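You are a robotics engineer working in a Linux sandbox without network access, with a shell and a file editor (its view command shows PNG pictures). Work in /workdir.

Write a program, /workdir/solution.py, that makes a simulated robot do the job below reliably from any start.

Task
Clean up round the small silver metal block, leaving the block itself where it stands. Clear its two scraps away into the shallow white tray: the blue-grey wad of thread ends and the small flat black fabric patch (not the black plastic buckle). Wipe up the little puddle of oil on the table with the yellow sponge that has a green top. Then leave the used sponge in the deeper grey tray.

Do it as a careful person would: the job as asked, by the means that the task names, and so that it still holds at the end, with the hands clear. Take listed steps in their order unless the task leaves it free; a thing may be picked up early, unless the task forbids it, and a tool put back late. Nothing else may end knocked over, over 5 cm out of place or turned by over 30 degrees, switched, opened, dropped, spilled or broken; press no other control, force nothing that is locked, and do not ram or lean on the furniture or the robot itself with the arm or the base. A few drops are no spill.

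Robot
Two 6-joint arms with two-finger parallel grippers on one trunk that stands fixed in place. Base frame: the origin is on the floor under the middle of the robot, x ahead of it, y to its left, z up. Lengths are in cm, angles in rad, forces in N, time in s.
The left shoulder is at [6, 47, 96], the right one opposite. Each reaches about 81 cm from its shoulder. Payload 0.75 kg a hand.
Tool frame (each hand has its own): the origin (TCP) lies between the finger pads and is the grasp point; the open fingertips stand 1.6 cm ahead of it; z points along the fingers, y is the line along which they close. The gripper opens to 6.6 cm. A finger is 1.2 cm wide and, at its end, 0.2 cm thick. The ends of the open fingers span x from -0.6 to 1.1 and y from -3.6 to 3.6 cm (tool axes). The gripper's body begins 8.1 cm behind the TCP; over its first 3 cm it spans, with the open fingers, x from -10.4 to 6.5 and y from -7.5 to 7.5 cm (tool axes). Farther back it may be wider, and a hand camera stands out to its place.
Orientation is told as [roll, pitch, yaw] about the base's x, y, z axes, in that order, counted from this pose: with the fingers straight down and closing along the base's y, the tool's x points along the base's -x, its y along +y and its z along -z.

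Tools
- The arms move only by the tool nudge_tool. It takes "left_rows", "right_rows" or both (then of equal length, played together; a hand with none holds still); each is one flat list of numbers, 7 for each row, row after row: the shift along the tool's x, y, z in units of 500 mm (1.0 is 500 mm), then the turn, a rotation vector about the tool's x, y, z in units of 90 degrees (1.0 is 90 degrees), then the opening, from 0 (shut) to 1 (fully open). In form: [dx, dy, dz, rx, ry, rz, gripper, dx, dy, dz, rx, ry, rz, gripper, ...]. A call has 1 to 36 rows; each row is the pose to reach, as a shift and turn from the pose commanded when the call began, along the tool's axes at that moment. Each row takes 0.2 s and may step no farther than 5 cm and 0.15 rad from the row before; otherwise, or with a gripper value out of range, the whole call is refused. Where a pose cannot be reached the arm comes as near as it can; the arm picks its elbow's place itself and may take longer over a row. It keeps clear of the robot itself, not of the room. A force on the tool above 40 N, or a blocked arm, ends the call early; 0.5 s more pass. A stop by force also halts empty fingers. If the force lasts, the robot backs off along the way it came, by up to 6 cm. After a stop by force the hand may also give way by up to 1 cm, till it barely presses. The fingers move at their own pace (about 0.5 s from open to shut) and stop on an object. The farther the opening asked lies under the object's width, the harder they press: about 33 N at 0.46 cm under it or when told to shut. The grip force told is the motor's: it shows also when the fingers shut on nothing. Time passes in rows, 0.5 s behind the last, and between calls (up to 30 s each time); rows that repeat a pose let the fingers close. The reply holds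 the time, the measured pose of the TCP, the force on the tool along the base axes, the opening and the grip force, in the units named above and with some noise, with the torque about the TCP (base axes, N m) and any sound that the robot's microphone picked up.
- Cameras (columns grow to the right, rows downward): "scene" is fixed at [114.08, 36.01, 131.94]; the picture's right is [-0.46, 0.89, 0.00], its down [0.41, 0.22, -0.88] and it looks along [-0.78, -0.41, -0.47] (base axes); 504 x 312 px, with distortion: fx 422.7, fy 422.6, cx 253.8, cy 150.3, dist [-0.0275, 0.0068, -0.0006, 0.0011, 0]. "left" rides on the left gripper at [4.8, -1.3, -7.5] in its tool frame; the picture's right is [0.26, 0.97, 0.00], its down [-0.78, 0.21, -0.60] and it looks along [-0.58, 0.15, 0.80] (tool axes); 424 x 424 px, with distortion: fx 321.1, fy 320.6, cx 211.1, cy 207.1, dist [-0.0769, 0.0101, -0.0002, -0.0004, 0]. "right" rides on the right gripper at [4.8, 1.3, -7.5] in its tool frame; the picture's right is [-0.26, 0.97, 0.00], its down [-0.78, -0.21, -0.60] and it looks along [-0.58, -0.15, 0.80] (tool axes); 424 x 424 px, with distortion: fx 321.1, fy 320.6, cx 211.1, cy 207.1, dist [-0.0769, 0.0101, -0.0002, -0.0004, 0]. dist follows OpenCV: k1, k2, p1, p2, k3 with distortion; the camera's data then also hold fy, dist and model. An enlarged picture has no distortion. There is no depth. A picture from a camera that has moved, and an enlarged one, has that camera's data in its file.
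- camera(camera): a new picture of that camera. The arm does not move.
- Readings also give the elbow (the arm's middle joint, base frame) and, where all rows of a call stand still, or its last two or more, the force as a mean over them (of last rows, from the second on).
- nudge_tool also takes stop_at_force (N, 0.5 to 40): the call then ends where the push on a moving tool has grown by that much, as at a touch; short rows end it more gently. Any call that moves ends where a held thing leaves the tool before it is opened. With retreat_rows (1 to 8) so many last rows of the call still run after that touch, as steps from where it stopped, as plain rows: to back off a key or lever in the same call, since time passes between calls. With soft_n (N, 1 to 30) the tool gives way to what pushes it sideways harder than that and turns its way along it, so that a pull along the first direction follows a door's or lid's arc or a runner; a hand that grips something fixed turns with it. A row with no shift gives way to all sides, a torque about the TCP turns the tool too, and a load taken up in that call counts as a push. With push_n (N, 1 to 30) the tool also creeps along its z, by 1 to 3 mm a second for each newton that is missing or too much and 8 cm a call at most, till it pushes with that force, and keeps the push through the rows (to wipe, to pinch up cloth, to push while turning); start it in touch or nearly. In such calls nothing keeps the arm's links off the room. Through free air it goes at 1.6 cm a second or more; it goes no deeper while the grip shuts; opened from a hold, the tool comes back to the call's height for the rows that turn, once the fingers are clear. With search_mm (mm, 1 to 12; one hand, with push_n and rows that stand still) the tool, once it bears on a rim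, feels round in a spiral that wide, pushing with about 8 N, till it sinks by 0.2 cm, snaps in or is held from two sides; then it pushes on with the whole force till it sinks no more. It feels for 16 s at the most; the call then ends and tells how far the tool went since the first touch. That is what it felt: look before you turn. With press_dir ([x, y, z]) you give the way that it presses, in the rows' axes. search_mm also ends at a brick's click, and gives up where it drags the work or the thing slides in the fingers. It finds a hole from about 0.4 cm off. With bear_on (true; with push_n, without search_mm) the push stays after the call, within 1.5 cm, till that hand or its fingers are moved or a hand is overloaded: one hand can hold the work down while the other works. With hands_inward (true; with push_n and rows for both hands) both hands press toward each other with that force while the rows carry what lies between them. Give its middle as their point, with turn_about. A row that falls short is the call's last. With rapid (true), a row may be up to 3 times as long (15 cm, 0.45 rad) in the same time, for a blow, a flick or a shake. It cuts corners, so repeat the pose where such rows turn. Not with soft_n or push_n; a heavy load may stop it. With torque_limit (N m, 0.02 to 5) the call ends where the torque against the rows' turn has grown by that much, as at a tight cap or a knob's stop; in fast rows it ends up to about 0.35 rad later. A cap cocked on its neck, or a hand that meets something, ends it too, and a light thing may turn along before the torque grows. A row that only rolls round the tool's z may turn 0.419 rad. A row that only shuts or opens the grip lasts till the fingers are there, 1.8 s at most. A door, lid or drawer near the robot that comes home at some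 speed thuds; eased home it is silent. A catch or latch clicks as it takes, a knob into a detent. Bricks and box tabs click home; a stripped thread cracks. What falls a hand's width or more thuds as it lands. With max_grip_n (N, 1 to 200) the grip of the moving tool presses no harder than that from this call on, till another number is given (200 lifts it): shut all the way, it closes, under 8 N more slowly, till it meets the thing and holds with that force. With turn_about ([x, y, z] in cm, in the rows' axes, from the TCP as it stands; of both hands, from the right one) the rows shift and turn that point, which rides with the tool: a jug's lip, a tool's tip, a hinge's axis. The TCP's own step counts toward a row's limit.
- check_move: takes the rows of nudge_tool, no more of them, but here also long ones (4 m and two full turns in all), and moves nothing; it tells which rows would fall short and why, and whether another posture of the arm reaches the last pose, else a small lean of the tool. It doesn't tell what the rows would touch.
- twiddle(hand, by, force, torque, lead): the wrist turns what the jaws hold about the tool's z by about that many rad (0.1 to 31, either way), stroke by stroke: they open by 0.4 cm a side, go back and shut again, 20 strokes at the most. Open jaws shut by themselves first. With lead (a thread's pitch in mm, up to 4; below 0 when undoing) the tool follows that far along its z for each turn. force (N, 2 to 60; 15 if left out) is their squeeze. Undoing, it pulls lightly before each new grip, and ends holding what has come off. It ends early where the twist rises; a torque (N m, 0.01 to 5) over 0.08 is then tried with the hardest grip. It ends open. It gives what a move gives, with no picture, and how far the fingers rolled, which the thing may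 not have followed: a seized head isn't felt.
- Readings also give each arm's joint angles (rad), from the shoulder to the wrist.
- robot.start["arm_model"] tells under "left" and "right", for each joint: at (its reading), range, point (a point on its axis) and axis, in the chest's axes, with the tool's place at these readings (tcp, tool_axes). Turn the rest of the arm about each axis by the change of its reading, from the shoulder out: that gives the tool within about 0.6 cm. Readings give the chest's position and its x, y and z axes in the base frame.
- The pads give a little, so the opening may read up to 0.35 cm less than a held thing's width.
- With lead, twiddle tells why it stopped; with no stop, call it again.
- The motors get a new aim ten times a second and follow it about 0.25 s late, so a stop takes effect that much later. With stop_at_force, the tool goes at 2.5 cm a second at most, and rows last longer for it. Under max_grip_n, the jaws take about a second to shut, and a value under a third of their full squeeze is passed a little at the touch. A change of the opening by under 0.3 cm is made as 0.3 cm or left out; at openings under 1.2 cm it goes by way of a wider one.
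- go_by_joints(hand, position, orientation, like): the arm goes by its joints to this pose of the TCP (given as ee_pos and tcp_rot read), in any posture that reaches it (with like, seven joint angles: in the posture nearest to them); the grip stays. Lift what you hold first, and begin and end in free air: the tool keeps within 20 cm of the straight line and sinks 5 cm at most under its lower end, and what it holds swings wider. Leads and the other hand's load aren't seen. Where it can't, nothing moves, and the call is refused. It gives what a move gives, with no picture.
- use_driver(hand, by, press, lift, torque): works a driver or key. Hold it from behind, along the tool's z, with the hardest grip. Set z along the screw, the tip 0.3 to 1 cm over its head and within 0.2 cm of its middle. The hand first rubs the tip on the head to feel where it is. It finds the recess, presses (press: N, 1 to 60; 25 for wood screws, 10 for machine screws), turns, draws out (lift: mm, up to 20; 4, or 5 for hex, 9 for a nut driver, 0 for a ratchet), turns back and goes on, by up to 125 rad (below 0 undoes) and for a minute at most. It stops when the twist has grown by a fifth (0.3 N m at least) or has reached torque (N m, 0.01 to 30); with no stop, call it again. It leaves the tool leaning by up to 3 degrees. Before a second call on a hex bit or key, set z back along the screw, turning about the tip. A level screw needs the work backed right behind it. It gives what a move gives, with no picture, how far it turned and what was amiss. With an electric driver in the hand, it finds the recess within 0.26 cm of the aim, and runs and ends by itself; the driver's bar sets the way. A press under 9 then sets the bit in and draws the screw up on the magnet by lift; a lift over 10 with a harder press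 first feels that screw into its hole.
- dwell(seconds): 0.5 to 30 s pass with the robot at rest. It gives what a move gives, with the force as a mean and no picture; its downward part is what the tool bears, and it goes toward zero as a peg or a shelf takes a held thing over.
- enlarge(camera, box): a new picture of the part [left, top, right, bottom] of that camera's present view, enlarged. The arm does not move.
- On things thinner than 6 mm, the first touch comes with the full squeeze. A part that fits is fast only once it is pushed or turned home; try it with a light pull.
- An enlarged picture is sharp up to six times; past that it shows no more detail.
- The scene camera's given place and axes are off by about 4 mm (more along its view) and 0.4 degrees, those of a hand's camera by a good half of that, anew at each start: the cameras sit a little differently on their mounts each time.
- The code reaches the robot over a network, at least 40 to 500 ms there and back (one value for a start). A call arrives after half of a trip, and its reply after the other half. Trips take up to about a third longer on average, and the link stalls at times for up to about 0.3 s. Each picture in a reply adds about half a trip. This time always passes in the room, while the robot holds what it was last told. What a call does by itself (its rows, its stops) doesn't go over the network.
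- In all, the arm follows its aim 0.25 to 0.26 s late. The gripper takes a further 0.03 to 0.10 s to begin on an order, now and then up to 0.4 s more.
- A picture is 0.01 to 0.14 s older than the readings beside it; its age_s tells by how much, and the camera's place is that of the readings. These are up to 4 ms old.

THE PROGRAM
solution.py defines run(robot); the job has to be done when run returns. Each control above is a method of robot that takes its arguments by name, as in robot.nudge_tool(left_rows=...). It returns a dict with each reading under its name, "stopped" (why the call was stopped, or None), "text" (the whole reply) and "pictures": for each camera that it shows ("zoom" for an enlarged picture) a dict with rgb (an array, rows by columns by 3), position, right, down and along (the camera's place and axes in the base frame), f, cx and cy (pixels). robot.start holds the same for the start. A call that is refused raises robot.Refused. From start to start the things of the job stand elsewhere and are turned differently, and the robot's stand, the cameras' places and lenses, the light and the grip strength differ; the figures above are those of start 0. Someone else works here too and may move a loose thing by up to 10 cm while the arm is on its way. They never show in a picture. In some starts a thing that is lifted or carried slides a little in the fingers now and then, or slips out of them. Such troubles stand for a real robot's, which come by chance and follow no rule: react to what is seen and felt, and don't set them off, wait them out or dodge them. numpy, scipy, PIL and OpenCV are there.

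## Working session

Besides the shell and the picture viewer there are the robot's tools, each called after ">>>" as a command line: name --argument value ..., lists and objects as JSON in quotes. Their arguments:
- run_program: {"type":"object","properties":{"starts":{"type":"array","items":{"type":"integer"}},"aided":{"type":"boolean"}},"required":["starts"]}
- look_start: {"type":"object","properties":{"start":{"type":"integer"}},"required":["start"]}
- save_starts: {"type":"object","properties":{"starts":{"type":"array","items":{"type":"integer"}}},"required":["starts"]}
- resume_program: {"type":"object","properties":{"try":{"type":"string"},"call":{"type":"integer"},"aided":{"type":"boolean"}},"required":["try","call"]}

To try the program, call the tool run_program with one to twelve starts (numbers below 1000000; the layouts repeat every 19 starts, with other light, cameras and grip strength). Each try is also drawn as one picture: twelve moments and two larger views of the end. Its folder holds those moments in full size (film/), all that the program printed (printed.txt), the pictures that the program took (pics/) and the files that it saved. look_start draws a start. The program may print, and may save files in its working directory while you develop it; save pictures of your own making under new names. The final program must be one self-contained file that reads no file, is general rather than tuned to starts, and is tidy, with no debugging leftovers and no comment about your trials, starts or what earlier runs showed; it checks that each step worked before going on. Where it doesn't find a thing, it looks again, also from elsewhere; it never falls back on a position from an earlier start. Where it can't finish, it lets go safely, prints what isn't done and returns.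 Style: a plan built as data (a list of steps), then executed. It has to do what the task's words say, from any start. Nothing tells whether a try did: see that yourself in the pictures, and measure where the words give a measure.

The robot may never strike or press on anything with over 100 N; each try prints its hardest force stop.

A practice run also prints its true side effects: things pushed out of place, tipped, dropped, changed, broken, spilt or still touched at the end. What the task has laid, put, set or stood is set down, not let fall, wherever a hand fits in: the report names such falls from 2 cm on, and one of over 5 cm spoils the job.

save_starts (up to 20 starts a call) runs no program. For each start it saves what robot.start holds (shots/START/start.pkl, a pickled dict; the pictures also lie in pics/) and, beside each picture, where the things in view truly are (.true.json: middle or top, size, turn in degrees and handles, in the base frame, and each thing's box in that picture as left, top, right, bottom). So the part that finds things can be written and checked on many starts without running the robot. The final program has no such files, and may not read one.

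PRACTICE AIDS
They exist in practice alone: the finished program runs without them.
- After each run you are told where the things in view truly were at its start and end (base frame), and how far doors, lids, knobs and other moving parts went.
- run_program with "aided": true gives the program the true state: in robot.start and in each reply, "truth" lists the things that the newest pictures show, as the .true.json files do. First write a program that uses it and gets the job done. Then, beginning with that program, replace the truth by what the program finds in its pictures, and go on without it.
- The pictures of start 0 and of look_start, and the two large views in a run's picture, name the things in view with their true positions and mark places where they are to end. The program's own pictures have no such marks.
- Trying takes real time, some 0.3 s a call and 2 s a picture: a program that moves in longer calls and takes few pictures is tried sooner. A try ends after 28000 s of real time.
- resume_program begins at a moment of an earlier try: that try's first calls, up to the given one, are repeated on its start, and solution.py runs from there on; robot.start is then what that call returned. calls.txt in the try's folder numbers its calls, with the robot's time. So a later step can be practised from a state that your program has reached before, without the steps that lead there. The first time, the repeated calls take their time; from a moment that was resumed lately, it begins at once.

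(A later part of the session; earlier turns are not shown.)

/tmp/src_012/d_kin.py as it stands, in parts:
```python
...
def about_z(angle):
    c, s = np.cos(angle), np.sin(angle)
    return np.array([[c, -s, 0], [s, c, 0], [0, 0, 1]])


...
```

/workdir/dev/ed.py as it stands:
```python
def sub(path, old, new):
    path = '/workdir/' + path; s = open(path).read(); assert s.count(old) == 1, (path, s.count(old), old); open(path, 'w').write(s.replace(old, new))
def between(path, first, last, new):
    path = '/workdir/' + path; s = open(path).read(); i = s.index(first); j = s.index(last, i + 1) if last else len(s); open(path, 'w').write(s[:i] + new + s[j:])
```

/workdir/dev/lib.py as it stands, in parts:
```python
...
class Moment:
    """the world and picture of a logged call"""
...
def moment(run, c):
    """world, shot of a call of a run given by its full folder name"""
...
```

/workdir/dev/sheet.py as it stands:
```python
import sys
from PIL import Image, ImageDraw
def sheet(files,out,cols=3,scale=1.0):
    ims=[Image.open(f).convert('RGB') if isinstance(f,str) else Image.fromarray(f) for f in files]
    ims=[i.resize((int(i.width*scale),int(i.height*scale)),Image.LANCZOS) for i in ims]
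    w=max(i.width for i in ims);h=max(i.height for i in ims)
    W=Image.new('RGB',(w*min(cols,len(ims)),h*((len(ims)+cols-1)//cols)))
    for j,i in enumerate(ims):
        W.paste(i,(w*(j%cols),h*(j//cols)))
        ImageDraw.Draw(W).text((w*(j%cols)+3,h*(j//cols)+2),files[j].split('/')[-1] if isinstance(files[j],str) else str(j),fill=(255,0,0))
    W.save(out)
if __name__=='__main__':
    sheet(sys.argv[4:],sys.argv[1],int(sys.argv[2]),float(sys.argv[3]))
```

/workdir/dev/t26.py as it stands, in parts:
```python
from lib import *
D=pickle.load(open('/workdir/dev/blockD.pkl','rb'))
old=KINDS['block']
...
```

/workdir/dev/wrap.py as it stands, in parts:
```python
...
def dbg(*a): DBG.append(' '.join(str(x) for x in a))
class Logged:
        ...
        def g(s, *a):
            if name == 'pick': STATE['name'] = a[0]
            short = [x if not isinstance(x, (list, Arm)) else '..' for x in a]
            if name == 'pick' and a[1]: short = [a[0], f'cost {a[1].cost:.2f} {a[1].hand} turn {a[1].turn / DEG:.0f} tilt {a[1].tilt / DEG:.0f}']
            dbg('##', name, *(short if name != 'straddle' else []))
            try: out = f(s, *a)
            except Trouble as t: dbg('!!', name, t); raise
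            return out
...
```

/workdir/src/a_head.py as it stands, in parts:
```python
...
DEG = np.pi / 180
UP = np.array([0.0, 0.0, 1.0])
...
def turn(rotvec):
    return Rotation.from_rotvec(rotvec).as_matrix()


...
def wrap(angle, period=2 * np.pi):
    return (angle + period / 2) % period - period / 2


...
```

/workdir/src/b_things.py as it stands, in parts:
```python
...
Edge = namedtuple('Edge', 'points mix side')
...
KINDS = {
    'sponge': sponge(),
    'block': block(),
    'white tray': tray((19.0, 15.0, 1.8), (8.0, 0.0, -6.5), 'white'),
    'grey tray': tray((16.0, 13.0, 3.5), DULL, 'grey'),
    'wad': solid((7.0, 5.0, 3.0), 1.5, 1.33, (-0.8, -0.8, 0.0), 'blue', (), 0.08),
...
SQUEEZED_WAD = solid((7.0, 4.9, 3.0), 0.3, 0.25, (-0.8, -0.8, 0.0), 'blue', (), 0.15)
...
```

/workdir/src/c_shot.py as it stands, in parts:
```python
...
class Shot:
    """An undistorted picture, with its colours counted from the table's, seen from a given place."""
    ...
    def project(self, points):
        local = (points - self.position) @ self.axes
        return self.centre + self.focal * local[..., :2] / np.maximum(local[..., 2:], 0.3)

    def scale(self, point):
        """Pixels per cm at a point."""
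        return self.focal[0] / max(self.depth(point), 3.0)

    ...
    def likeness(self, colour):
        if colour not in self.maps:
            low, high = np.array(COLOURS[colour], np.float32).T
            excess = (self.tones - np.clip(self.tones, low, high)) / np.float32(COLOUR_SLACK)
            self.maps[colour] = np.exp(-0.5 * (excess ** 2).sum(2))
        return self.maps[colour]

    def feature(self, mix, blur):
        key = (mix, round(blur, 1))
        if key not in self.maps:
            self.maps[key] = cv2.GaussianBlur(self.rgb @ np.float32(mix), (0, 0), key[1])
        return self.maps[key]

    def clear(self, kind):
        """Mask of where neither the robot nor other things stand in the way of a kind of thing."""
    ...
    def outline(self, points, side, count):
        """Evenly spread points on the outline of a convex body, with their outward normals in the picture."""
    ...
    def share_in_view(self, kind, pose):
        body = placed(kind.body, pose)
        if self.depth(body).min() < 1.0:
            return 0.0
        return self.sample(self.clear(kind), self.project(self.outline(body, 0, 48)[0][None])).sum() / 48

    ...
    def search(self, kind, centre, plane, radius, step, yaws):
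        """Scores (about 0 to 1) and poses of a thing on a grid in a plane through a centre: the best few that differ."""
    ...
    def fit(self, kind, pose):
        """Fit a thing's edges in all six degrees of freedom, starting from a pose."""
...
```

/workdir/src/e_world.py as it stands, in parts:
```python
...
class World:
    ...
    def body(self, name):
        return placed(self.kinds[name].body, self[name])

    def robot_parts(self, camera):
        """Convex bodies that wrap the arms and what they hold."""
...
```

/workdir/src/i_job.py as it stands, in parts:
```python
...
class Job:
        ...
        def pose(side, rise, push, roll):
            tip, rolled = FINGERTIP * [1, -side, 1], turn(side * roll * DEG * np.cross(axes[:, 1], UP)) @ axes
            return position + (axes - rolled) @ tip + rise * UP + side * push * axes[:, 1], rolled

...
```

View /tmp/s.png

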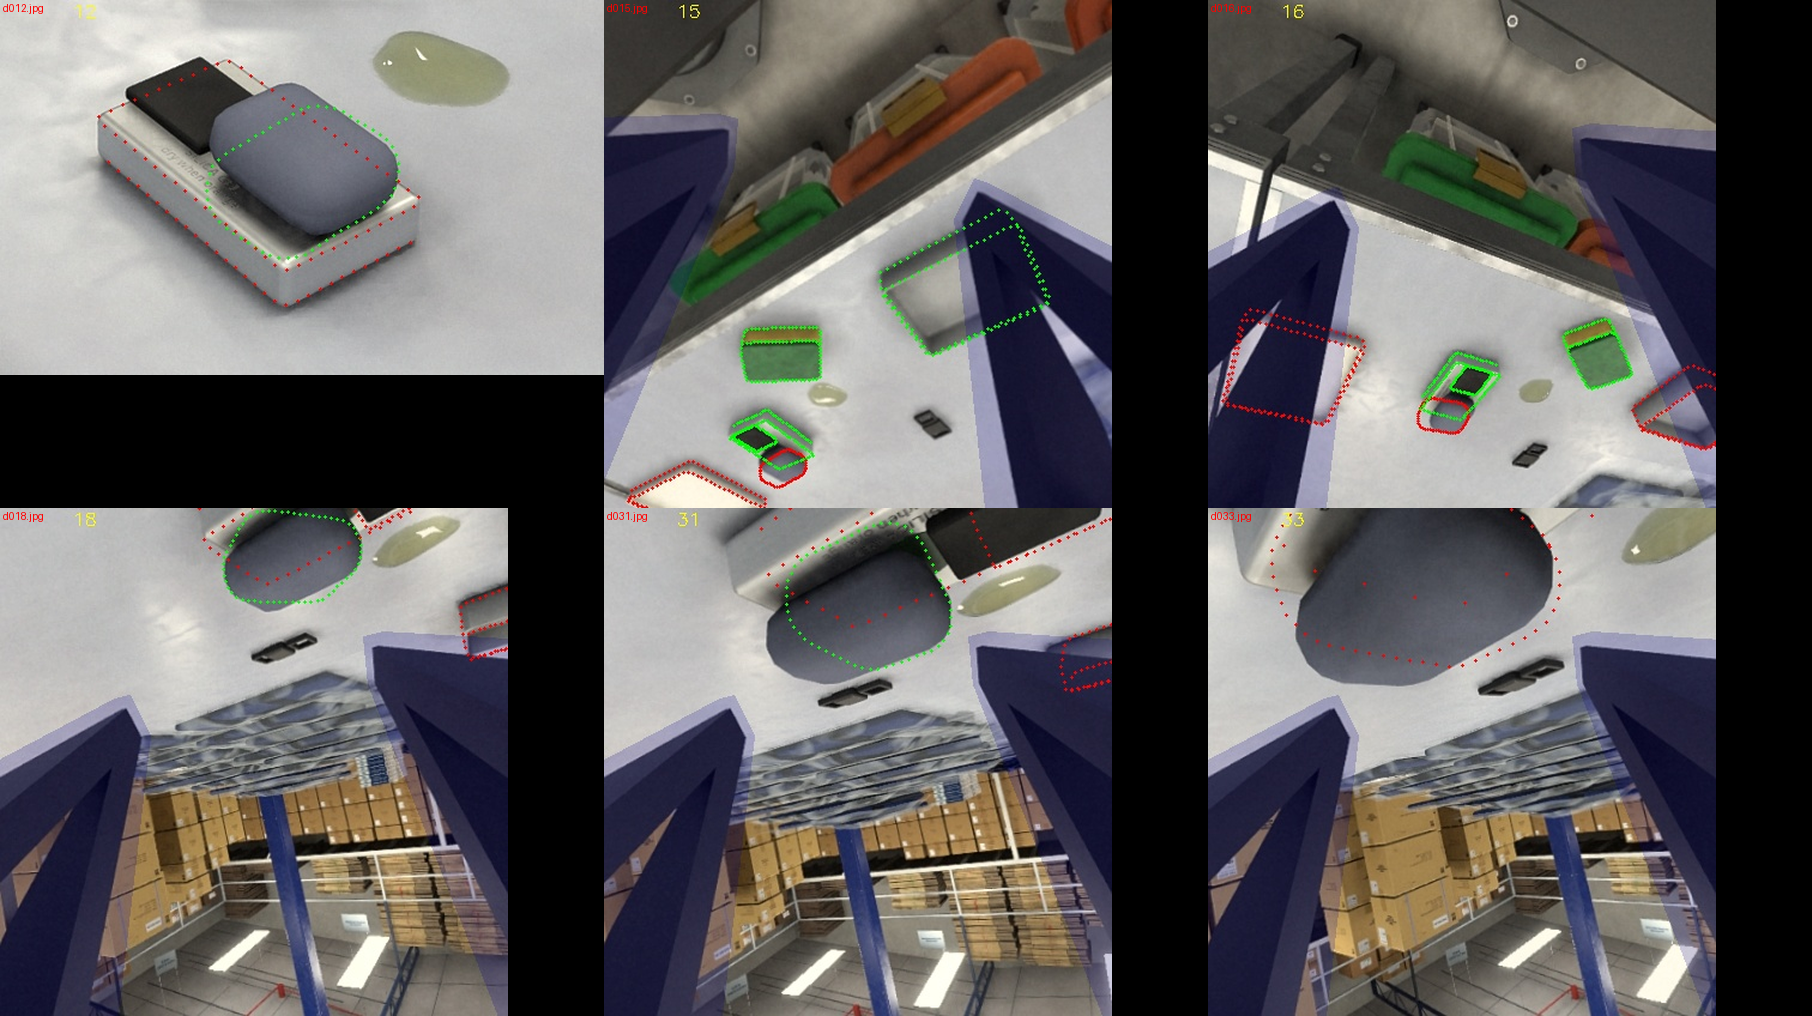

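```bash
cd /workdir; ls runs | tr '\n' ' '; nproc; free -g | head -2; cat dev/t27.py | head -40; python3 - <<'E'
import pickle
L=pickle.load(open('/workdir/runs/014_start39/log.pkl','rb'))
print(L[12][2]['truth'])
E
```

```text
002_start0 003_start0 003_start7 004_start7 006_start2 007_start2 008_start2 009_start2 010_start0 010_start11 010_start7 010_start8 011_start0 011_start11 012_start1 012_start10 012_start12 012_start13 012_start14 012_start15 012_start16 012_start3 012_start4 012_start5 012_start6 012_start9 013_start12 013_start13 013_start14 013_start16 013_start17 013_start18 013_start25 013_start30 013_start31 013_start33 013_start5 013_start6 014_start12 014_start14 014_start15 014_start17 014_start18 014_start19 014_start21 014_start26 014_start27 014_start30 014_start31 014_start39 2
               total        used        free      shared  buff/cache   available
Mem:               3           0           3           0           0           3
from lib import *
import collections
old=KINDS['block']; new=old._replace(edges=[Edge(ring(12,7,.4,2.0),(7,0,-7),0),Edge(ring(11.85,6.85,.4,0.22),(1.5,1,0),1)])
R=collections.defaultdict(list)
for run in sorted(glob.glob('/workdir/runs/012_*')):
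    if run.endswith(('12','14')): continue
    lines=open(run+'/dbg.txt').read().split('\n')
    calls=sorted({int(l.split()[0]) for l in lines if ' look ' in l or ' adopt ' in l})
    L,W=pickle.load(open(run+'/log.pkl','rb')),pickle.load(open(run+'/worlds.pkl','rb')); Moment.cache[run]=L,W
    keys=sorted(W)
    for c in calls:
        if c not in W or c<16: continue
        w,e,s=moment(run,c); cam='scene' if s.camera=='scene' else 'hand'
        for n in sorted(w.lying):
          for lab,k in ([('old',old),('new',new)] if n=='block' else [('',w.kinds[n])]):
            if s.share_in_view(k,w[n])<0.5: continue
            across=np.linalg.svd((w[n][:3]-s.position)[None])[2][1:]
            sc,p=s.search(k,w[n][:3],across,1.5,.25,w[n][3]+np.array([0,-3,3])*DEG)[0]
            f=s.fit(k,p) if sc>.25 else None
            key=(cam,n+lab+('*' if k is SQUEEZED_WAD else ''))
            if f is None or f.quality<.7: R[key].append([np.nan]*6); continue
            pred,names=w.seeming(s,n,f.pose); v,sl=w.linearised(pred,names); news=f.offset-v; S=sl@w.covariance@sl.T+f.covariance+np.diag(FIT_ERROR**2)
            ray=w[n][:3]-s.position; r=np.linalg.norm(ray); u=ray/r
            R[key].append([100*news[:3]@u/r,100*np.sqrt(u@S[:3,:3]@u)/r,news@np.linalg.solve(S,news),f.quality,r,100*np.sqrt(u@f.covariance[:3,:3]@u)/r])
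for k in sorted(R):
    a=np.array(R[k]); ok=a[~np.isnan(a[:,0])]
    if len(ok): print(k,len(a),len(ok),'range err%% mean %.2f sd %.2f expect %.2f fit %.2f'%(ok[:,0].mean(),ok[:,0].std(),np.sqrt((ok[:,1]**2).mean()),np.median(ok[:,5])),'chi',np.percentile(ok[:,2],[50,90,100]),'q',np.percentile(ok[:,3],[10,50]))
[{'name': 'wad of thread ends', 'centre': [64.8, -9.0, 83.7], 'size': [7.0, 5.0, 3.0], 'yaw': 0.0, 'tilt': 0, 'foot_top_z': [82.2, 85.2]}, {'name': 'drip tray', 'top': [68.3, -31.7, 80.3], 'size': [17.8, 13.8], 'yaw': 180.0}, {'name': 'hook patch', 'centre': [58.5, -9.0, 82.5], 'size': [5.0, 4.0, 0.6], 'yaw': 0.0, 'tilt': 0, 'foot_top_z': [82.2, 82.8]}, {'name': 'sponge', 'centre': [48.0, 5.2, 81.6], 'corners': [[48.3, 10.6, 81.7], [42.9, 3.4, 82.9], [47.7, -0.2, 80.3], [53.1, 7.0, 80.3]], 'top_z': 83.2}, {'name': 'empty grey tray', 'top': [52.5, 28.7, 80.3], 'size': [11.8, 14.8], 'yaw': -3.0}, {'name': 'empty grey tray', 'centre': [52.5, 28.7, 81.7], 'size': [13.0, 16.0, 3.5], 'yaw': -3.0, 'tilt': 0, 'foot_top_z': [80.0, 83.5]}]
```

```bash
cd /workdir; cat > dev/mkset.py <<'E'
from lib import *
out=[]
for run in sorted(glob.glob('/workdir/runs/01[234]_*')):
    L,W=pickle.load(open(run+'/log.pkl','rb')),pickle.load(open(run+'/worlds.pkl','rb')); Moment.cache.clear(); Moment.cache[run]=L,W
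    lines=open(run+'/dbg.txt').read().split('\n')
    calls=sorted({int(l.split()[0]) for l in lines if ' look ' in l or ' adopt wad' in l})
    n=0
    for c in calls:
        if c not in W or not L[c][2].get('pictures'): continue
        t=[x for x in L[c][2].get('truth',[]) if 'wad' in x['name'] and 'centre' in x]
        if not t or t[0].get('tilt',0)>4 or 'yaw' not in t[0]: continue
        w,e,s=moment(run,c)
        if any(True for h in w.held) and 'wad' not in w.lying and c>20: continue
        t=t[0]; pose=np.array([*t['centre'][:2],t['centre'][2]-1.5,t['yaw']*DEG])
        if abs(t['size'][0]-7)>.3: pose[3]+=np.pi/2
        if s.share_in_view(KINDS['wad'],pose)<0.35: continue
        (k,p),=L[c][2]['pictures'].items()
        out.append(dict(run=run[-11:],c=c,pic=p,cam=s.camera,pos=s.position,axes=s.axes,parts=w.robot_parts(s.camera),things={n:w.body(n) for n in w.lying},pose=pose,sq=w.kinds['wad'] is SQUEEZED_WAD,size=t['size']))
        n+=1
    print(run[-11:],n,end=' | ')
pickle.dump(out,open('/tmp/wadset.pkl','wb')); print(len(out),sum(o['sq'] for o in out),sum(o['cam']=='scene' for o in out))
E
python3 dev/mkset.py
```

```text
/012_start1 6 | 012_start10 6 | 012_start12 19 | 012_start13 8 | 012_start14 12 | 012_start15 6 | 012_start16 8 | /012_start3 6 | /012_start4 6 | /012_start5 6 | /012_start6 6 | /012_start9 6 | 013_start12 4 | 013_start13 3 | 013_start14 5 | 013_start16 3 | 013_start17 3 | 013_start18 3 | 013_start25 3 | 013_start30 3 | 013_start31 3 | 013_start33 3 | /013_start5 3 | /013_start6 3 | 014_start12 6 | 014_start14 8 | 014_start15 6 | 014_start17 6 | 014_start18 6 | 014_start19 8 | 014_start21 6 | 014_start26 6 | 014_start27 6 | 014_start30 6 | 014_start31 8 | 014_start39 24 | 230 0 46
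```

```bash
cd /workdir; python3 - <<'E'
import pickle
L=pickle.load(open('/workdir/runs/014_start31/log.pkl','rb'))
last=None
for i,l in enumerate(L):
    t=[x for x in l[2].get('truth',[]) if 'wad' in x['name']]
    if t!=last and t and (i<60 or i%20==0): print(i,t)
    last=t
E
```

```text
0 [{'name': 'wad of thread ends', 'centre': [64.8, -14.0, 83.7], 'size': [7.0, 5.0, 3.0], 'yaw': 0.0, 'tilt': 0, 'foot_top_z': [82.2, 85.2]}]
30 [{'name': 'wad of thread ends', 'centre': [64.8, -14.1, 83.7], 'corners': [[68.0, -12.3, 83.7], [61.4, -12.3, 83.7], [61.5, -15.8, 83.7], [68.0, -15.9, 83.7]], 'top_z': 85.2}]
31 [{'name': 'wad of thread ends', 'centre': [64.7, -14.1, 83.7], 'corners': [[68.0, -12.3, 83.7], [61.4, -12.3, 83.7], [61.5, -15.8, 83.7], [68.0, -15.9, 83.7]], 'top_z': 85.2}]
32 [{'name': 'wad of thread ends', 'centre': [64.8, -14.1, 85.9], 'corners': [[68.1, -12.2, 85.9], [61.5, -12.3, 86.0], [61.5, -15.8, 86.0], [68.1, -15.9, 86.0]], 'top_z': 87.4}]
33 [{'name': 'wad of thread ends', 'centre': [65.0, -13.9, 86.9], 'corners': [[68.3, -12.1, 87.0], [61.7, -12.1, 86.9], [61.7, -15.6, 86.9], [68.3, -15.7, 87.0]], 'top_z': 88.4}]
34 [{'name': 'wad of thread ends', 'centre': [52.3, -32.7, 86.2], 'corners': [[50.0, -29.8, 86.2], [48.6, -32.9, 86.2], [54.5, -35.8, 86.2], [56.1, -32.5, 86.3]], 'top_z': 87.7}]
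35 [{'name': 'wad of thread ends', 'centre': [52.3, -32.7, 86.2], 'corners': [[50.0, -29.8, 86.2], [48.6, -32.9, 86.2], [54.5, -35.8, 86.2], [56.0, -32.5, 86.3]], 'top_z': 87.7}]
36 [{'name': 'wad of thread ends', 'centre': [52.2, -32.9, 83.0], 'corners': [[50.0, -29.9, 83.1], [48.5, -33.1, 83.1], [54.5, -35.9, 83.1], [56.0, -32.6, 83.1]], 'top_z': 84.5}]
37 [{'name': 'wad of thread ends', 'centre': [52.2, -33.0, 81.9], 'corners': [[49.9, -30.0, 81.9], [48.4, -33.2, 81.9], [54.4, -36.0, 82.0], [55.9, -32.7, 82.0]], 'top_z': 83.4}]
38 [{'name': 'wad of thread ends', 'centre': [52.2, -33.1, 81.9], 'corners': [[50.0, -30.0, 81.9], [48.4, -33.2, 81.9], [54.5, -36.2, 81.9], [56.1, -33.0, 81.9]], 'top_z': 83.3}]
```

```bash
cd /workdir; cat > /tmp/e.py <<'E'
import sys; sys.path.insert(0,'/workdir/dev')
from ed import *
sub('dev/mkset.py',"""        if not t or t[0].get('tilt',0)>4 or 'yaw' not in t[0]: continue
""","""        if not t or t[0].get('tilt',0)>4: continue
        if 'corners' in t[0]:
            q=np.array(t[0]['corners']); d=q[0]-q; k=np.argsort(np.linalg.norm(d,axis=1))[2]
            if np.ptp(q[:,2])>.4: continue
            t=[dict(t[0],yaw=np.arctan2(d[k,1],d[k,0])/DEG,size=[7,5,3],sq=1)]
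""")
sub('dev/mkset.py',"sq=w.kinds['wad'] is SQUEEZED_WAD","sq=t.get('sq',0)")
sub('dev/mkset.py',"if any(True for h in w.held) and 'wad' not in w.lying and c>20","if 'wad' not in w.lying and c>20")
E
python3 /tmp/e.py; python3 dev/mkset.py | tail -c 100
cat > dev/t30.py <<'E'
from lib import *
D=pickle.load(open('/tmp/wadset.pkl','rb'))
def mk(o): return Shot(o['pic'],o['cam'],o['pos'],o['axes'],o['parts'],o['things'])
rng=np.random.default_rng(1); ims=[]
sel=[o for o in D if o['cam']=='scene' and not o['sq']][::9][:4]+[o for o in D if o['cam']!='scene' and not o['sq']][5::47][:4]+[o for o in D if o['sq']][::41][:4]
for o in sel:
    s=mk(o); u=s.project(o['pose'][:3]+1.5*UP); r=6*s.scale(o['pose'][:3]); M=np.float32([[100/r,0,100-u[0]*100/r],[0,100/r,100-u[1]*100/r]])
    crop=lambda a:cv2.warpAffine(a,M,(200,200))
    row=[crop(s.rgb*190)]+[np.dstack([crop(128+150*(s.feature(m,.8)-sum(m)))]*3) for m in[(-.8,-.8,0),(-6,0,6),(-6.3,0,5.7)]]+[np.dstack([crop(255*s.likeness('blue'))]*3)]
    ims.append(np.hstack(row))
ims+= [ims[0]*0]*(len(ims)%2)
cv2.imwrite('/tmp/s.png',np.uint8(np.clip(np.vstack([np.hstack(ims[i:i+2]) for i in range(0,len(ims),2)]),0,255))[...,::-1])
E
python3 dev/t30.py
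```

```text
8 | 014_start26 8 | 014_start27 11 | 014_start30 11 | 014_start31 11 | 014_start39 24 | 323 103 103
```

View /tmp/s.png

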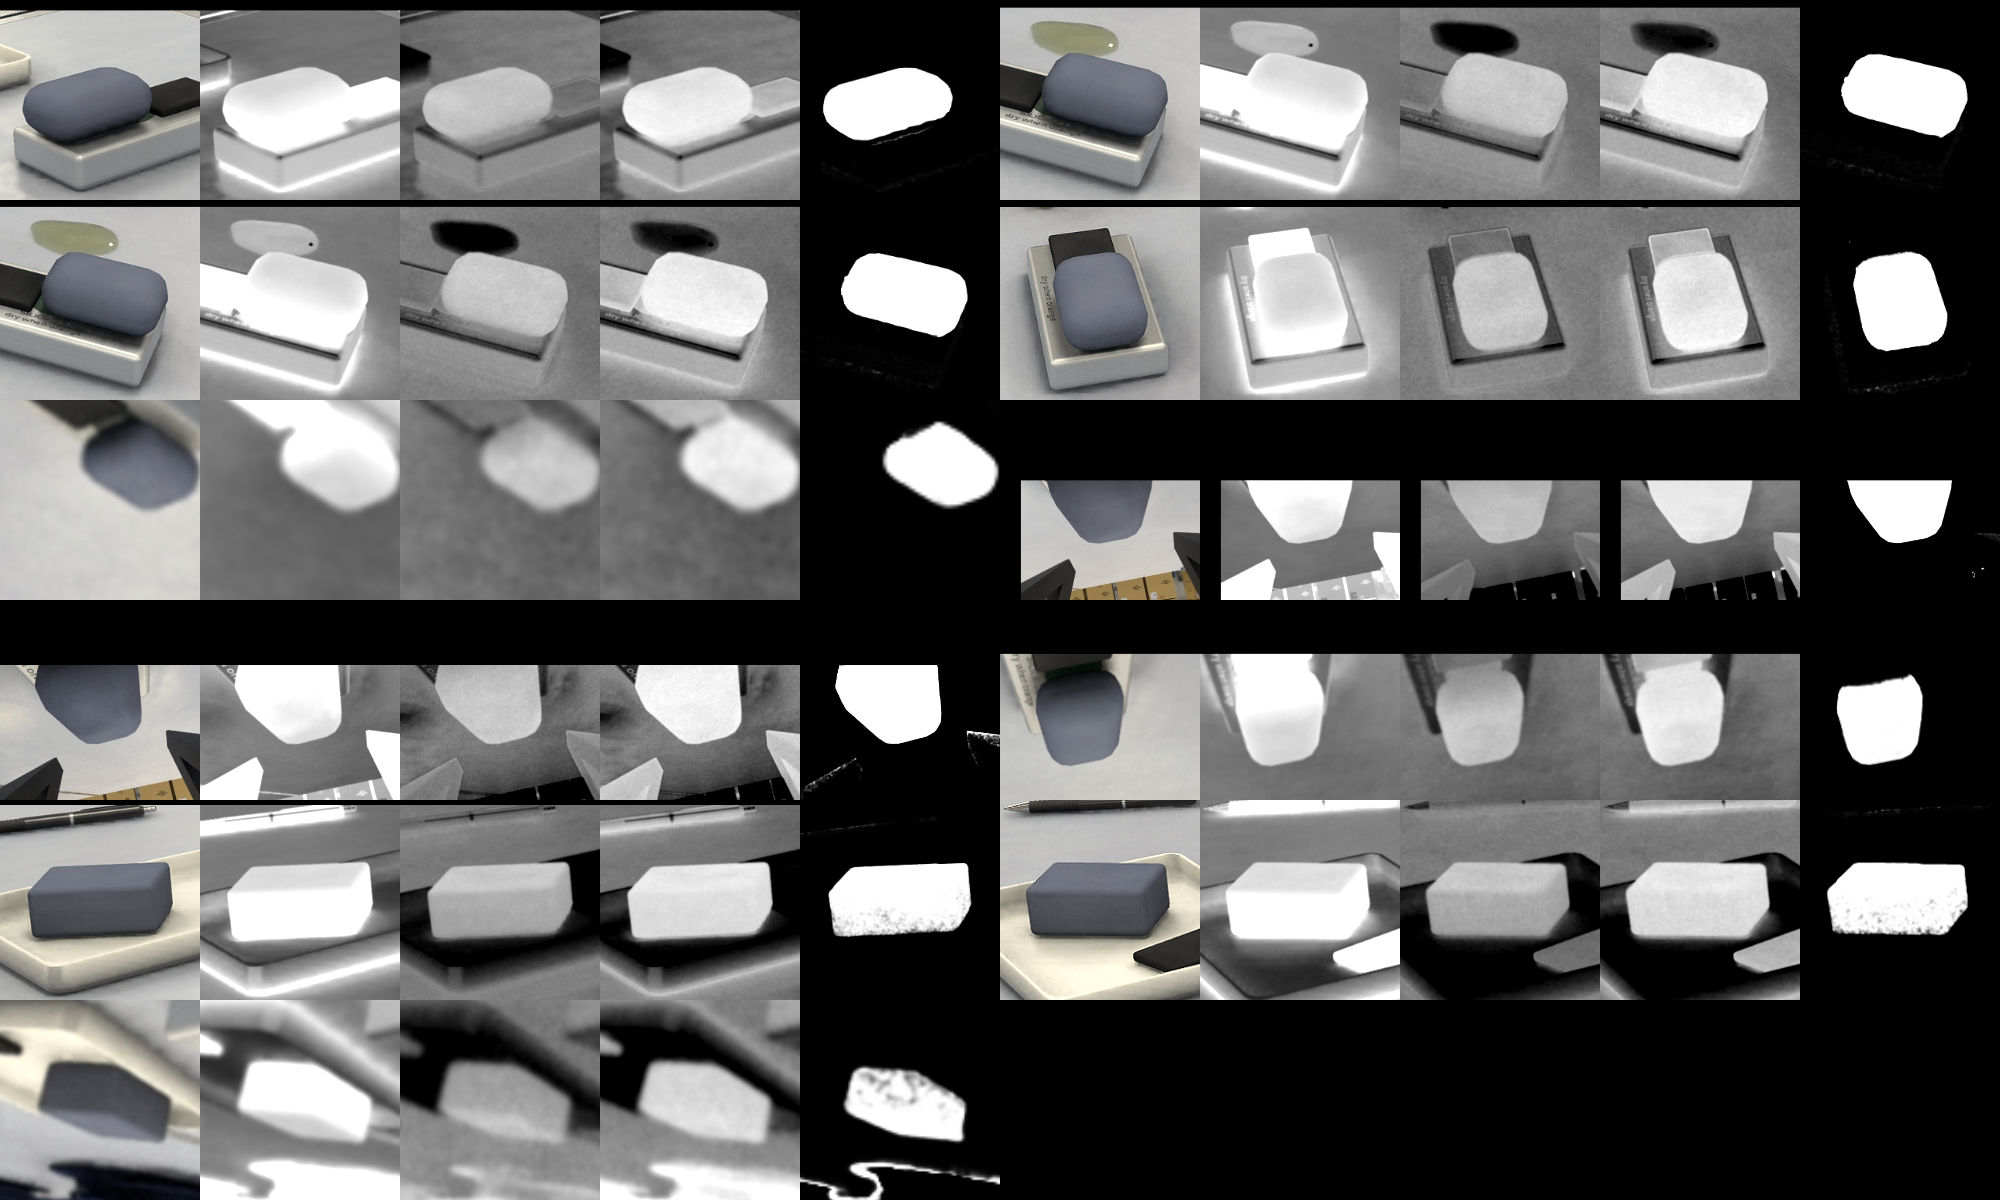

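```bash
cd /workdir; cat > dev/t31.py <<'E'
from lib import *
import collections
D=pickle.load(open('/tmp/wadset.pkl','rb'))
def mk(o): return Shot(o['pic'],o['cam'],o['pos'],o['axes'],o['parts'],o['things'])
mixes=[(-.8,-.8,0),(-6,0,6),(-6.3,0,5.7),(-9,0,8.6)]
R=collections.defaultdict(list)
part=int(sys.argv[1])
for o in [o for o in D if o['sq']==part]:
    s=mk(o); base=SQUEEZED_WAD if o['sq'] else KINDS['wad']
    for m in mixes:
        k=base._replace(edges=[Edge(base.body,m,0)])
        p=o['pose']; across=np.linalg.svd((p[:3]-s.position)[None])[2][1:]
        found=s.search(k,p[:3],across,4 if o['cam']!='scene' else 2.4,.4,p[3]+np.arange(-90,90,6)*DEG)
        fs=[(sc,q,s.fit(k,q)) for sc,q in found if sc>.6*found[0][0]]; fs=[f for f in fs if f[2]]
        key=('scene' if o['cam']=='scene' else 'hand',m)
        if not fs: R[key].append([0,0,90,0,0,0]); continue
        sc,q,f=fs[0]
        R[key].append([sc,f.quality,abs(wrap(q[3]+f.offset[5]-p[3],np.pi))/DEG,f.seen,max([g.quality for _,r,g in fs if abs(wrap(r[3]+g.offset[5]-p[3],np.pi))>25*DEG],default=0),o['c']])
        if m==mixes[2] and (R[key][-1][2]>15 or f.quality<.8): print(o['run'],o['c'],o['cam'],np.array(R[key][-1]))
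for k in sorted(R):
    a=np.array(R[k]); print(k,len(a),'score',np.percentile(a[:,0],[0,10,50]),'q',np.percentile(a[:,1],[0,10,50]),'yaw',np.percentile(a[:,2],[50,90,100]),'wrong',(a[:,2]>15).sum(),'rival q',np.percentile(a[:,4],[90,100]))
E
(python3 dev/t31.py 0 > /tmp/o0 & python3 dev/t31.py 1 > /tmp/o1; wait); cat /tmp/o0 /tmp/o1
```

```text
012_start12 13 scene [ 0.68  0.66 36.97  1.    0.66 13.  ]
012_start14 12 left [ 0.36  0.46 53.22  1.    0.63 12.  ]
/012_start3 13 scene [ 0.59  0.63 48.48  1.    0.72 13.  ]
/012_start6 15 scene [ 0.64  0.68 60.51  1.    0.75 15.  ]
013_start12 14 scene [ 0.73  0.66 46.23  1.    0.66 14.  ]
013_start33 15 left [ 0.09  0.38 43.86  1.    0.38 15.  ]
014_start12 14 scene [ 0.71  0.7  48.55  1.    0.7  14.  ]
014_start39 31 right [ 0.69  0.76 17.38  1.    0.   31.  ]
('hand', (-9, 0, 8.6)) 174 score [0.11 0.66 0.79] q [0.42 0.88 0.99] yaw [ 0.83  3.54 46.47] wrong 3 rival q [0.   0.74]
('hand', (-6.3, 0, 5.7)) 174 score [0.09 0.63 0.75] q [0.38 0.87 0.98] yaw [ 0.86  3.5  53.22] wrong 3 rival q [0.   0.72]
('hand', (-6, 0, 6)) 174 score [0.09 0.54 0.67] q [0.34 0.81 0.99] yaw [ 0.8   3.68 58.35] wrong 3 rival q [0.  0.7]
('hand', (-0.8, -0.8, 0)) 174 score [0.06 0.61 0.71] q [0.22 0.86 0.94] yaw [ 1.    4.3  78.05] wrong 5 rival q [0.62 0.72]
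('scene', (-9, 0, 8.6)) 46 score [0.66 0.72 0.79] q [0.68 0.82 0.98] yaw [ 1.38  7.25 45.24] wrong 2 rival q [0.77 0.82]
('scene', (-6.3, 0, 5.7)) 46 score [0.59 0.65 0.73] q [0.63 0.75 0.95] yaw [ 2.66 21.33 60.51] wrong 5 rival q [0.75 0.81]
('scene', (-6, 0, 6)) 46 score [0.54 0.61 0.67] q [0.53 0.65 0.9 ] yaw [ 1.1  41.76 50.15] wrong 6 rival q [0.68 0.71]
('scene', (-0.8, -0.8, 0)) 46 score [0.39 0.43 0.58] q [0.58 0.61 0.74] yaw [ 4.66 86.75 88.15] wrong 18 rival q [0.75 0.76]
/012_start6 95 left [ 0.64  0.83 79.54  1.    0.99 95.  ]
014_start14 68 left [ 0.26  0.87 81.44  0.44  0.95 68.  ]
014_start31 67 left [ 0.61  0.96 87.27  0.45  0.98 67.  ]
('hand', (-9, 0, 8.6)) 46 score [0.29 0.62 0.77] q [0.88 1.   1.  ] yaw [ 0.94  5.27 88.06] wrong 3 rival q [1. 1.]
('hand', (-6.3, 0, 5.7)) 46 score [0.26 0.61 0.75] q [0.83 0.99 1.  ] yaw [ 0.97  5.81 87.27] wrong 3 rival q [0.99 1.  ]
('hand', (-6, 0, 6)) 46 score [0.29 0.58 0.71] q [0.84 0.98 1.  ] yaw [ 0.92  4.46 87.53] wrong 3 rival q [1. 1.]
('hand', (-0.8, -0.8, 0)) 46 score [0.46 0.53 0.68] q [0.76 0.91 1.  ] yaw [ 1.   32.08 88.4 ] wrong 5 rival q [0.98 1.  ]
('scene', (-9, 0, 8.6)) 57 score [0.73 0.92 0.96] q [0.97 1.   1.  ] yaw [0.45 1.18 2.63] wrong 0 rival q [0.8  0.87]
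('scene', (-6.3, 0, 5.7)) 57 score [0.69 0.88 0.94] q [0.96 0.99 1.  ] yaw [0.46 0.94 2.63] wrong 0 rival q [0.78 0.8 ]
('scene', (-6, 0, 6)) 57 score [0.68 0.84 0.92] q [0.97 1.   1.  ] yaw [0.5  0.96 1.33] wrong 0 rival q [0.76 0.8 ]
('scene', (-0.8, -0.8, 0)) 57 score [0.56 0.69 0.87] q [0.84 0.92 1.  ] yaw [0.45 1.67 2.71] wrong 0 rival q [0.73 0.77]
```

```bash
cd /workdir; cat > dev/t32.py <<'E'
from lib import *
D=pickle.load(open('/tmp/wadset.pkl','rb'))
def mk(o): return Shot(o['pic'],o['cam'],o['pos'],o['axes'],o['parts'],o['things'])
ims=[]
m=(-9,0,8.6); base=KINDS['wad']; k=base._replace(edges=[Edge(base.body,m,0)])
for o in D:
    if (o['run'].strip('/'),o['c']) not in [('012_start12',13),('012_start3',13),('012_start6',15),('013_start12',14),('014_start12',14),('014_start39',31),('014_start39',12),('012_start14',12)]: continue
    s=mk(o); p=o['pose']; across=np.linalg.svd((p[:3]-s.position)[None])[2][1:]
    u=s.project(p[:3]+1.5*UP); r=6*s.scale(p[:3]); M=np.float32([[200/r,0,200-u[0]*200/r],[0,200/r,200-u[1]*200/r]])
    im=np.uint8(np.clip(cv2.warpAffine(np.dstack([90+100*(s.feature(m,.8)-sum(m))]*3),M,(400,400)),0,255))
    for yaws,col in ((np.arange(-90,90,6),(255,0,0)),(np.array([0]),(0,255,0))):
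        sc,q=s.search(k,p[:3],across,2.4,.4,p[3]+yaws*DEG)[0]; f=s.fit(k,q)
        print(o['run'],o['c'],col,round(sc,2),round(f.quality,2),f.offset[:3],f.offset[3:]/DEG,(q[3]-p[3])/DEG, 'scale',s.scale(p[:3]))
        X,_=s.outline(k.body@(turn(f.offset[3:])@about_z(q[3])).T+q[:3]+f.offset[:3],0,80)
        for v in s.project(X)@M[:,:2].T+M[:,2]: cv2.circle(im,tuple(v.round().astype(int).tolist()),1,col,-1)
    ims.append(im)
cv2.imwrite('/tmp/s.png',np.vstack([np.hstack(ims[i:i+4]) for i in range(0,len(ims),4)])[...,::-1])
E
python3 dev/t32.py
```

```text
012_start12 13 (255, 0, 0) 0.72 0.89 [-0.53 -3.03  0.84] [11.49 -3.78 -9.85] 0.0 scale 22.829227769705888
012_start12 13 (0, 255, 0) 0.72 0.89 [-0.53 -3.03  0.84] [11.49 -3.78 -9.85] 0.0 scale 22.829227769705888
012_start14 12 (255, 0, 0) 0.11 0.22 [-0.41  0.36  0.4 ] [-2.31  2.2   0.19] -90.0 scale 7.127092400869613
012_start14 12 (0, 255, 0) 0.09 0.34 [-1.82  2.22  1.31] [-5.65 -7.47  9.19] 0.0 scale 7.127092400869613
/012_start3 13 (255, 0, 0) 0.66 0.98 [ 0.17 -0.5  -0.2 ] [-0.83 -0.76 -4.86] 6.0 scale 21.215434406420222
/012_start3 13 (0, 255, 0) 0.65 0.98 [-0.17 -0.31 -0.3 ] [-0.87 -0.79  1.17] 0.0 scale 21.215434406420222
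/012_start6 15 (255, 0, 0) 0.69 1.0 [-0.01 -0.71 -0.3 ] [-0.22 -0.69  0.38] 0.0 scale 21.237128260968802
/012_start6 15 (0, 255, 0) 0.69 1.0 [-0.01 -0.71 -0.3 ] [-0.22 -0.69  0.38] 0.0 scale 21.237128260968802
013_start12 14 (255, 0, 0) 0.77 0.68 [-0.04  0.34 -0.08] [1.59 3.44 1.31] 42.0 scale 21.630180946314916
013_start12 14 (0, 255, 0) 0.69 0.71 [-0.45 -3.2   1.22] [10.95 -3.29 -7.25] 0.0 scale 21.630180946314916
014_start12 14 (255, 0, 0) 0.74 0.74 [-0.04 -0.22  0.11] [1.01 2.85 3.24] 42.0 scale 21.021689780952663
014_start12 14 (0, 255, 0) 0.67 0.87 [-0.53 -2.99  0.77] [11.67 -2.92 -6.29] 0.0 scale 21.021689780952663
014_start39 12 (255, 0, 0) 0.9 1.0 [-0.65  0.58 -0.54] [-2.08  1.63  2.06] 0.0 scale 21.78938798498373
014_start39 12 (0, 255, 0) 0.9 1.0 [-0.65  0.58 -0.54] [-2.08  1.63  2.06] 0.0 scale 21.78938798498373
014_start39 31 (255, 0, 0) 0.73 0.84 [-0.22 -0.37  0.3 ] [2.94 3.59 8.58] 12.0 scale 20.98676068819387
014_start39 31 (0, 255, 0) 0.71 0.87 [-0.21 -0.35  0.3 ] [ 3.28  3.41 20.4 ] 0.0 scale 20.98676068819387
```

View /tmp/s.png

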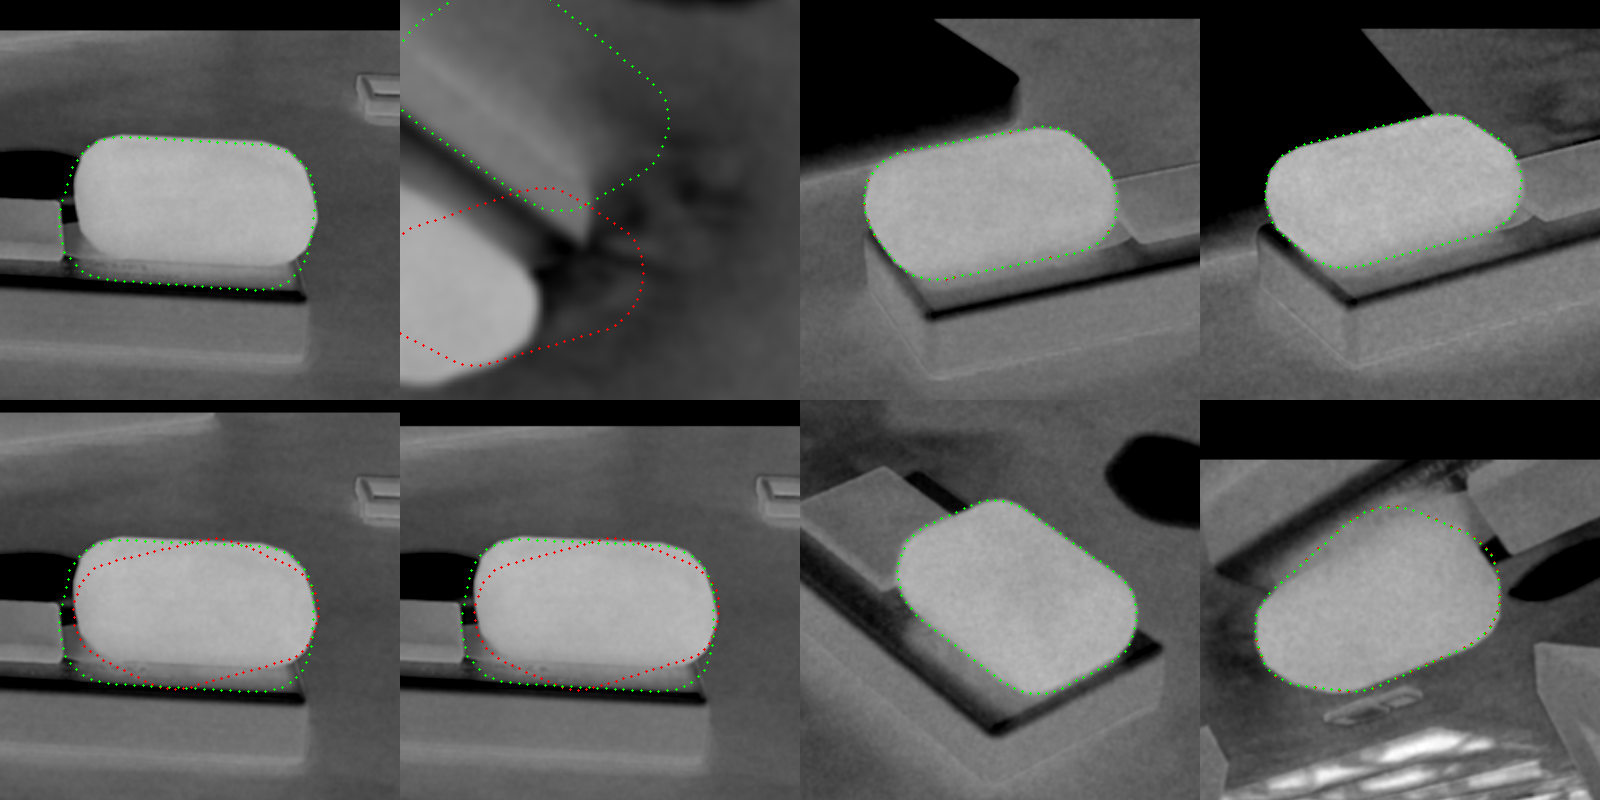

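```bash
cd /workdir; cat > dev/t31.py <<'E'
from lib import *
import collections
D=pickle.load(open('/tmp/wadset.pkl','rb'))
def mk(o): return Shot(o['pic'],o['cam'],o['pos'],o['axes'],o['parts'],o['things'])
def feature(self,mix,blur):
    key=(mix,round(blur,1))
    if key not in self.maps:
        if mix[0]=='like': im=self.likeness('blue')*mix[1]
        else: im=np.maximum(self.rgb@np.float32(mix[:3]),mix[3])
        self.maps[key]=cv2.GaussianBlur(im,(0,0),key[1])
    return self.maps[key]
Shot.feature=feature
mixes=[('like',.8),(-9,0,8.6,0),(-9,0,8.6,-.2),(-9,0,9,0),(-9,0,8.6,-9)]
R=collections.defaultdict(list)
part=int(sys.argv[1])
for o in [o for o in D if o['sq']==part and (o['run'],o['c']) not in [('012_start14',12),('013_start33',15)]]:
    s=mk(o); base=SQUEEZED_WAD if o['sq'] else KINDS['wad']
    for m in mixes:
        k=base._replace(edges=[Edge(base.body,m,0)])
        p=o['pose']; across=np.linalg.svd((p[:3]-s.position)[None])[2][1:]
        found=s.search(k,p[:3],across,4 if o['cam']!='scene' else 2.4,.4,p[3]+np.arange(-90,90,6)*DEG)
        fs=[(sc,q,s.fit(k,q)) for sc,q in found if sc>.6*found[0][0]]; fs=[f for f in fs if f[2]]
        key=('scene' if o['cam']=='scene' else 'hand',str(m))
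        if not fs: R[key].append([0,0,90,0,0,0]); continue
        sc,q,f=fs[0]; r=np.linalg.norm(p[:3]-s.position)
        R[key].append([sc,f.quality,abs(wrap(q[3]+f.offset[5]-p[3],np.pi))/DEG,f.seen,max([g.quality for _,r,g in fs if abs(wrap(r[3]+g.offset[5]-p[3],np.pi))>25*DEG],default=0),100*(np.linalg.norm(q[:3]+f.offset[:3]-s.position)-r)/r])
for k in sorted(R):
    a=np.array(R[k]); print(k,len(a),'score',np.percentile(a[:,0],[0,10,50]),'q',np.percentile(a[:,1],[0,10,50]),'yaw',np.percentile(a[:,2],[50,90,100]),'wrong',(a[:,2]>15).sum(),'rival q',np.percentile(a[:,4],[90,100]),'range%',np.percentile(a[:,5],[10,50,90]))
E
(python3 dev/t31.py 0 > /tmp/o0 & python3 dev/t31.py 1 > /tmp/o1; wait); cat /tmp/o0 /tmp/o1
```

```text
('hand', "('like', 0.8)") 172 score [0.46 0.55 0.64] q [0.73 0.85 0.99] yaw [0.76 3.75 6.66] wrong 0 rival q [0.49 0.7 ] range% [1.39 4.5  7.9 ]
('hand', '(-9, 0, 8.6, -0.2)') 172 score [0.46 0.55 0.66] q [0.78 0.83 0.97] yaw [1.17 4.23 6.59] wrong 0 rival q [0.   0.72] range% [0.36 3.76 6.91]
('hand', '(-9, 0, 8.6, -9)') 172 score [0.56 0.67 0.79] q [0.81 0.88 0.99] yaw [ 0.82  3.46 20.58] wrong 1 rival q [0.   0.74] range% [-0.91  1.75  3.4 ]
('hand', '(-9, 0, 8.6, 0)') 172 score [0.32 0.4  0.51] q [0.71 0.82 0.95] yaw [1.16 4.13 7.3 ] wrong 0 rival q [0.38 0.72] range% [0.91 4.74 9.13]
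('hand', '(-9, 0, 9, 0)') 172 score [0.45 0.53 0.64] q [0.76 0.82 0.98] yaw [1.04 3.67 6.89] wrong 0 rival q [0.   0.86] range% [0.43 3.57 6.65]
('scene', "('like', 0.8)") 46 score [0.55 0.61 0.73] q [0.92 1.   1.  ] yaw [0.79 2.58 7.  ] wrong 0 rival q [0.   0.69] range% [1.05 1.45 1.97]
('scene', '(-9, 0, 8.6, -0.2)') 46 score [0.56 0.64 0.72] q [0.82 0.96 1.  ] yaw [0.54 1.37 6.19] wrong 0 rival q [0.   0.77] range% [0.36 1.   1.76]
('scene', '(-9, 0, 8.6, -9)') 46 score [0.66 0.72 0.79] q [0.68 0.82 0.98] yaw [ 1.38  7.25 45.24] wrong 2 rival q [0.77 0.82] range% [-2.47  0.46  1.37]
('scene', '(-9, 0, 8.6, 0)') 46 score [0.45 0.5  0.61] q [0.82 0.92 1.  ] yaw [0.52 1.24 2.13] wrong 0 rival q [0.   0.66] range% [0.44 1.2  2.28]
('scene', '(-9, 0, 9, 0)') 46 score [0.56 0.61 0.71] q [0.82 0.95 1.  ] yaw [0.41 1.31 5.14] wrong 0 rival q [0.  0.7] range% [0.44 1.05 1.83]
('hand', "('like', 0.8)") 46 score [0.38 0.49 0.6 ] q [0.65 0.96 1.  ] yaw [ 1.01  5.37 87.94] wrong 4 rival q [0.98 1.  ] range% [ 0.58  7.48 13.55]
('hand', '(-9, 0, 8.6, -0.2)') 46 score [0.33 0.44 0.58] q [0.75 1.   1.  ] yaw [ 0.91  4.97 89.69] wrong 2 rival q [1. 1.] range% [ 1.28  5.8  10.62]
('hand', '(-9, 0, 8.6, -9)') 46 score [0.29 0.62 0.77] q [0.88 1.   1.  ] yaw [ 0.94  5.27 88.06] wrong 3 rival q [1. 1.] range% [-0.15  1.73  3.91]
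('hand', '(-9, 0, 8.6, 0)') 46 score [0.18 0.3  0.45] q [0.24 0.66 1.  ] yaw [ 0.94  4.37 81.29] wrong 2 rival q [0.86 1.  ] range% [ 1.45  5.53 12.44]
('hand', '(-9, 0, 9, 0)') 46 score [0.31 0.4  0.57] q [0.83 0.97 1.  ] yaw [ 0.97  5.76 89.87] wrong 4 rival q [0.99 1.  ] range% [ 0.54  4.59 10.11]
('scene', "('like', 0.8)") 57 score [0.57 0.7  0.83] q [0.99 1.   1.  ] yaw [0.42 1.16 2.02] wrong 0 rival q [0.65 0.87] range% [1.78 2.45 3.25]
('scene', '(-9, 0, 8.6, -0.2)') 57 score [0.51 0.61 0.77] q [1. 1. 1.] yaw [0.42 0.99 1.39] wrong 0 rival q [0.21 0.73] range% [0.53 0.97 1.83]
('scene', '(-9, 0, 8.6, -9)') 57 score [0.73 0.92 0.96] q [0.97 1.   1.  ] yaw [0.45 1.18 2.63] wrong 0 rival q [0.8  0.87] range% [-0.15  0.36  0.83]
('scene', '(-9, 0, 8.6, 0)') 57 score [0.36 0.42 0.55] q [0.63 0.77 0.93] yaw [0.42 1.14 1.94] wrong 0 rival q [0.47 0.61] range% [0.64 1.33 2.41]
('scene', '(-9, 0, 9, 0)') 57 score [0.48 0.6  0.75] q [0.99 1.   1.  ] yaw [0.35 0.99 1.43] wrong 0 rival q [0.58 0.74] range% [0.66 1.07 2.04]
```

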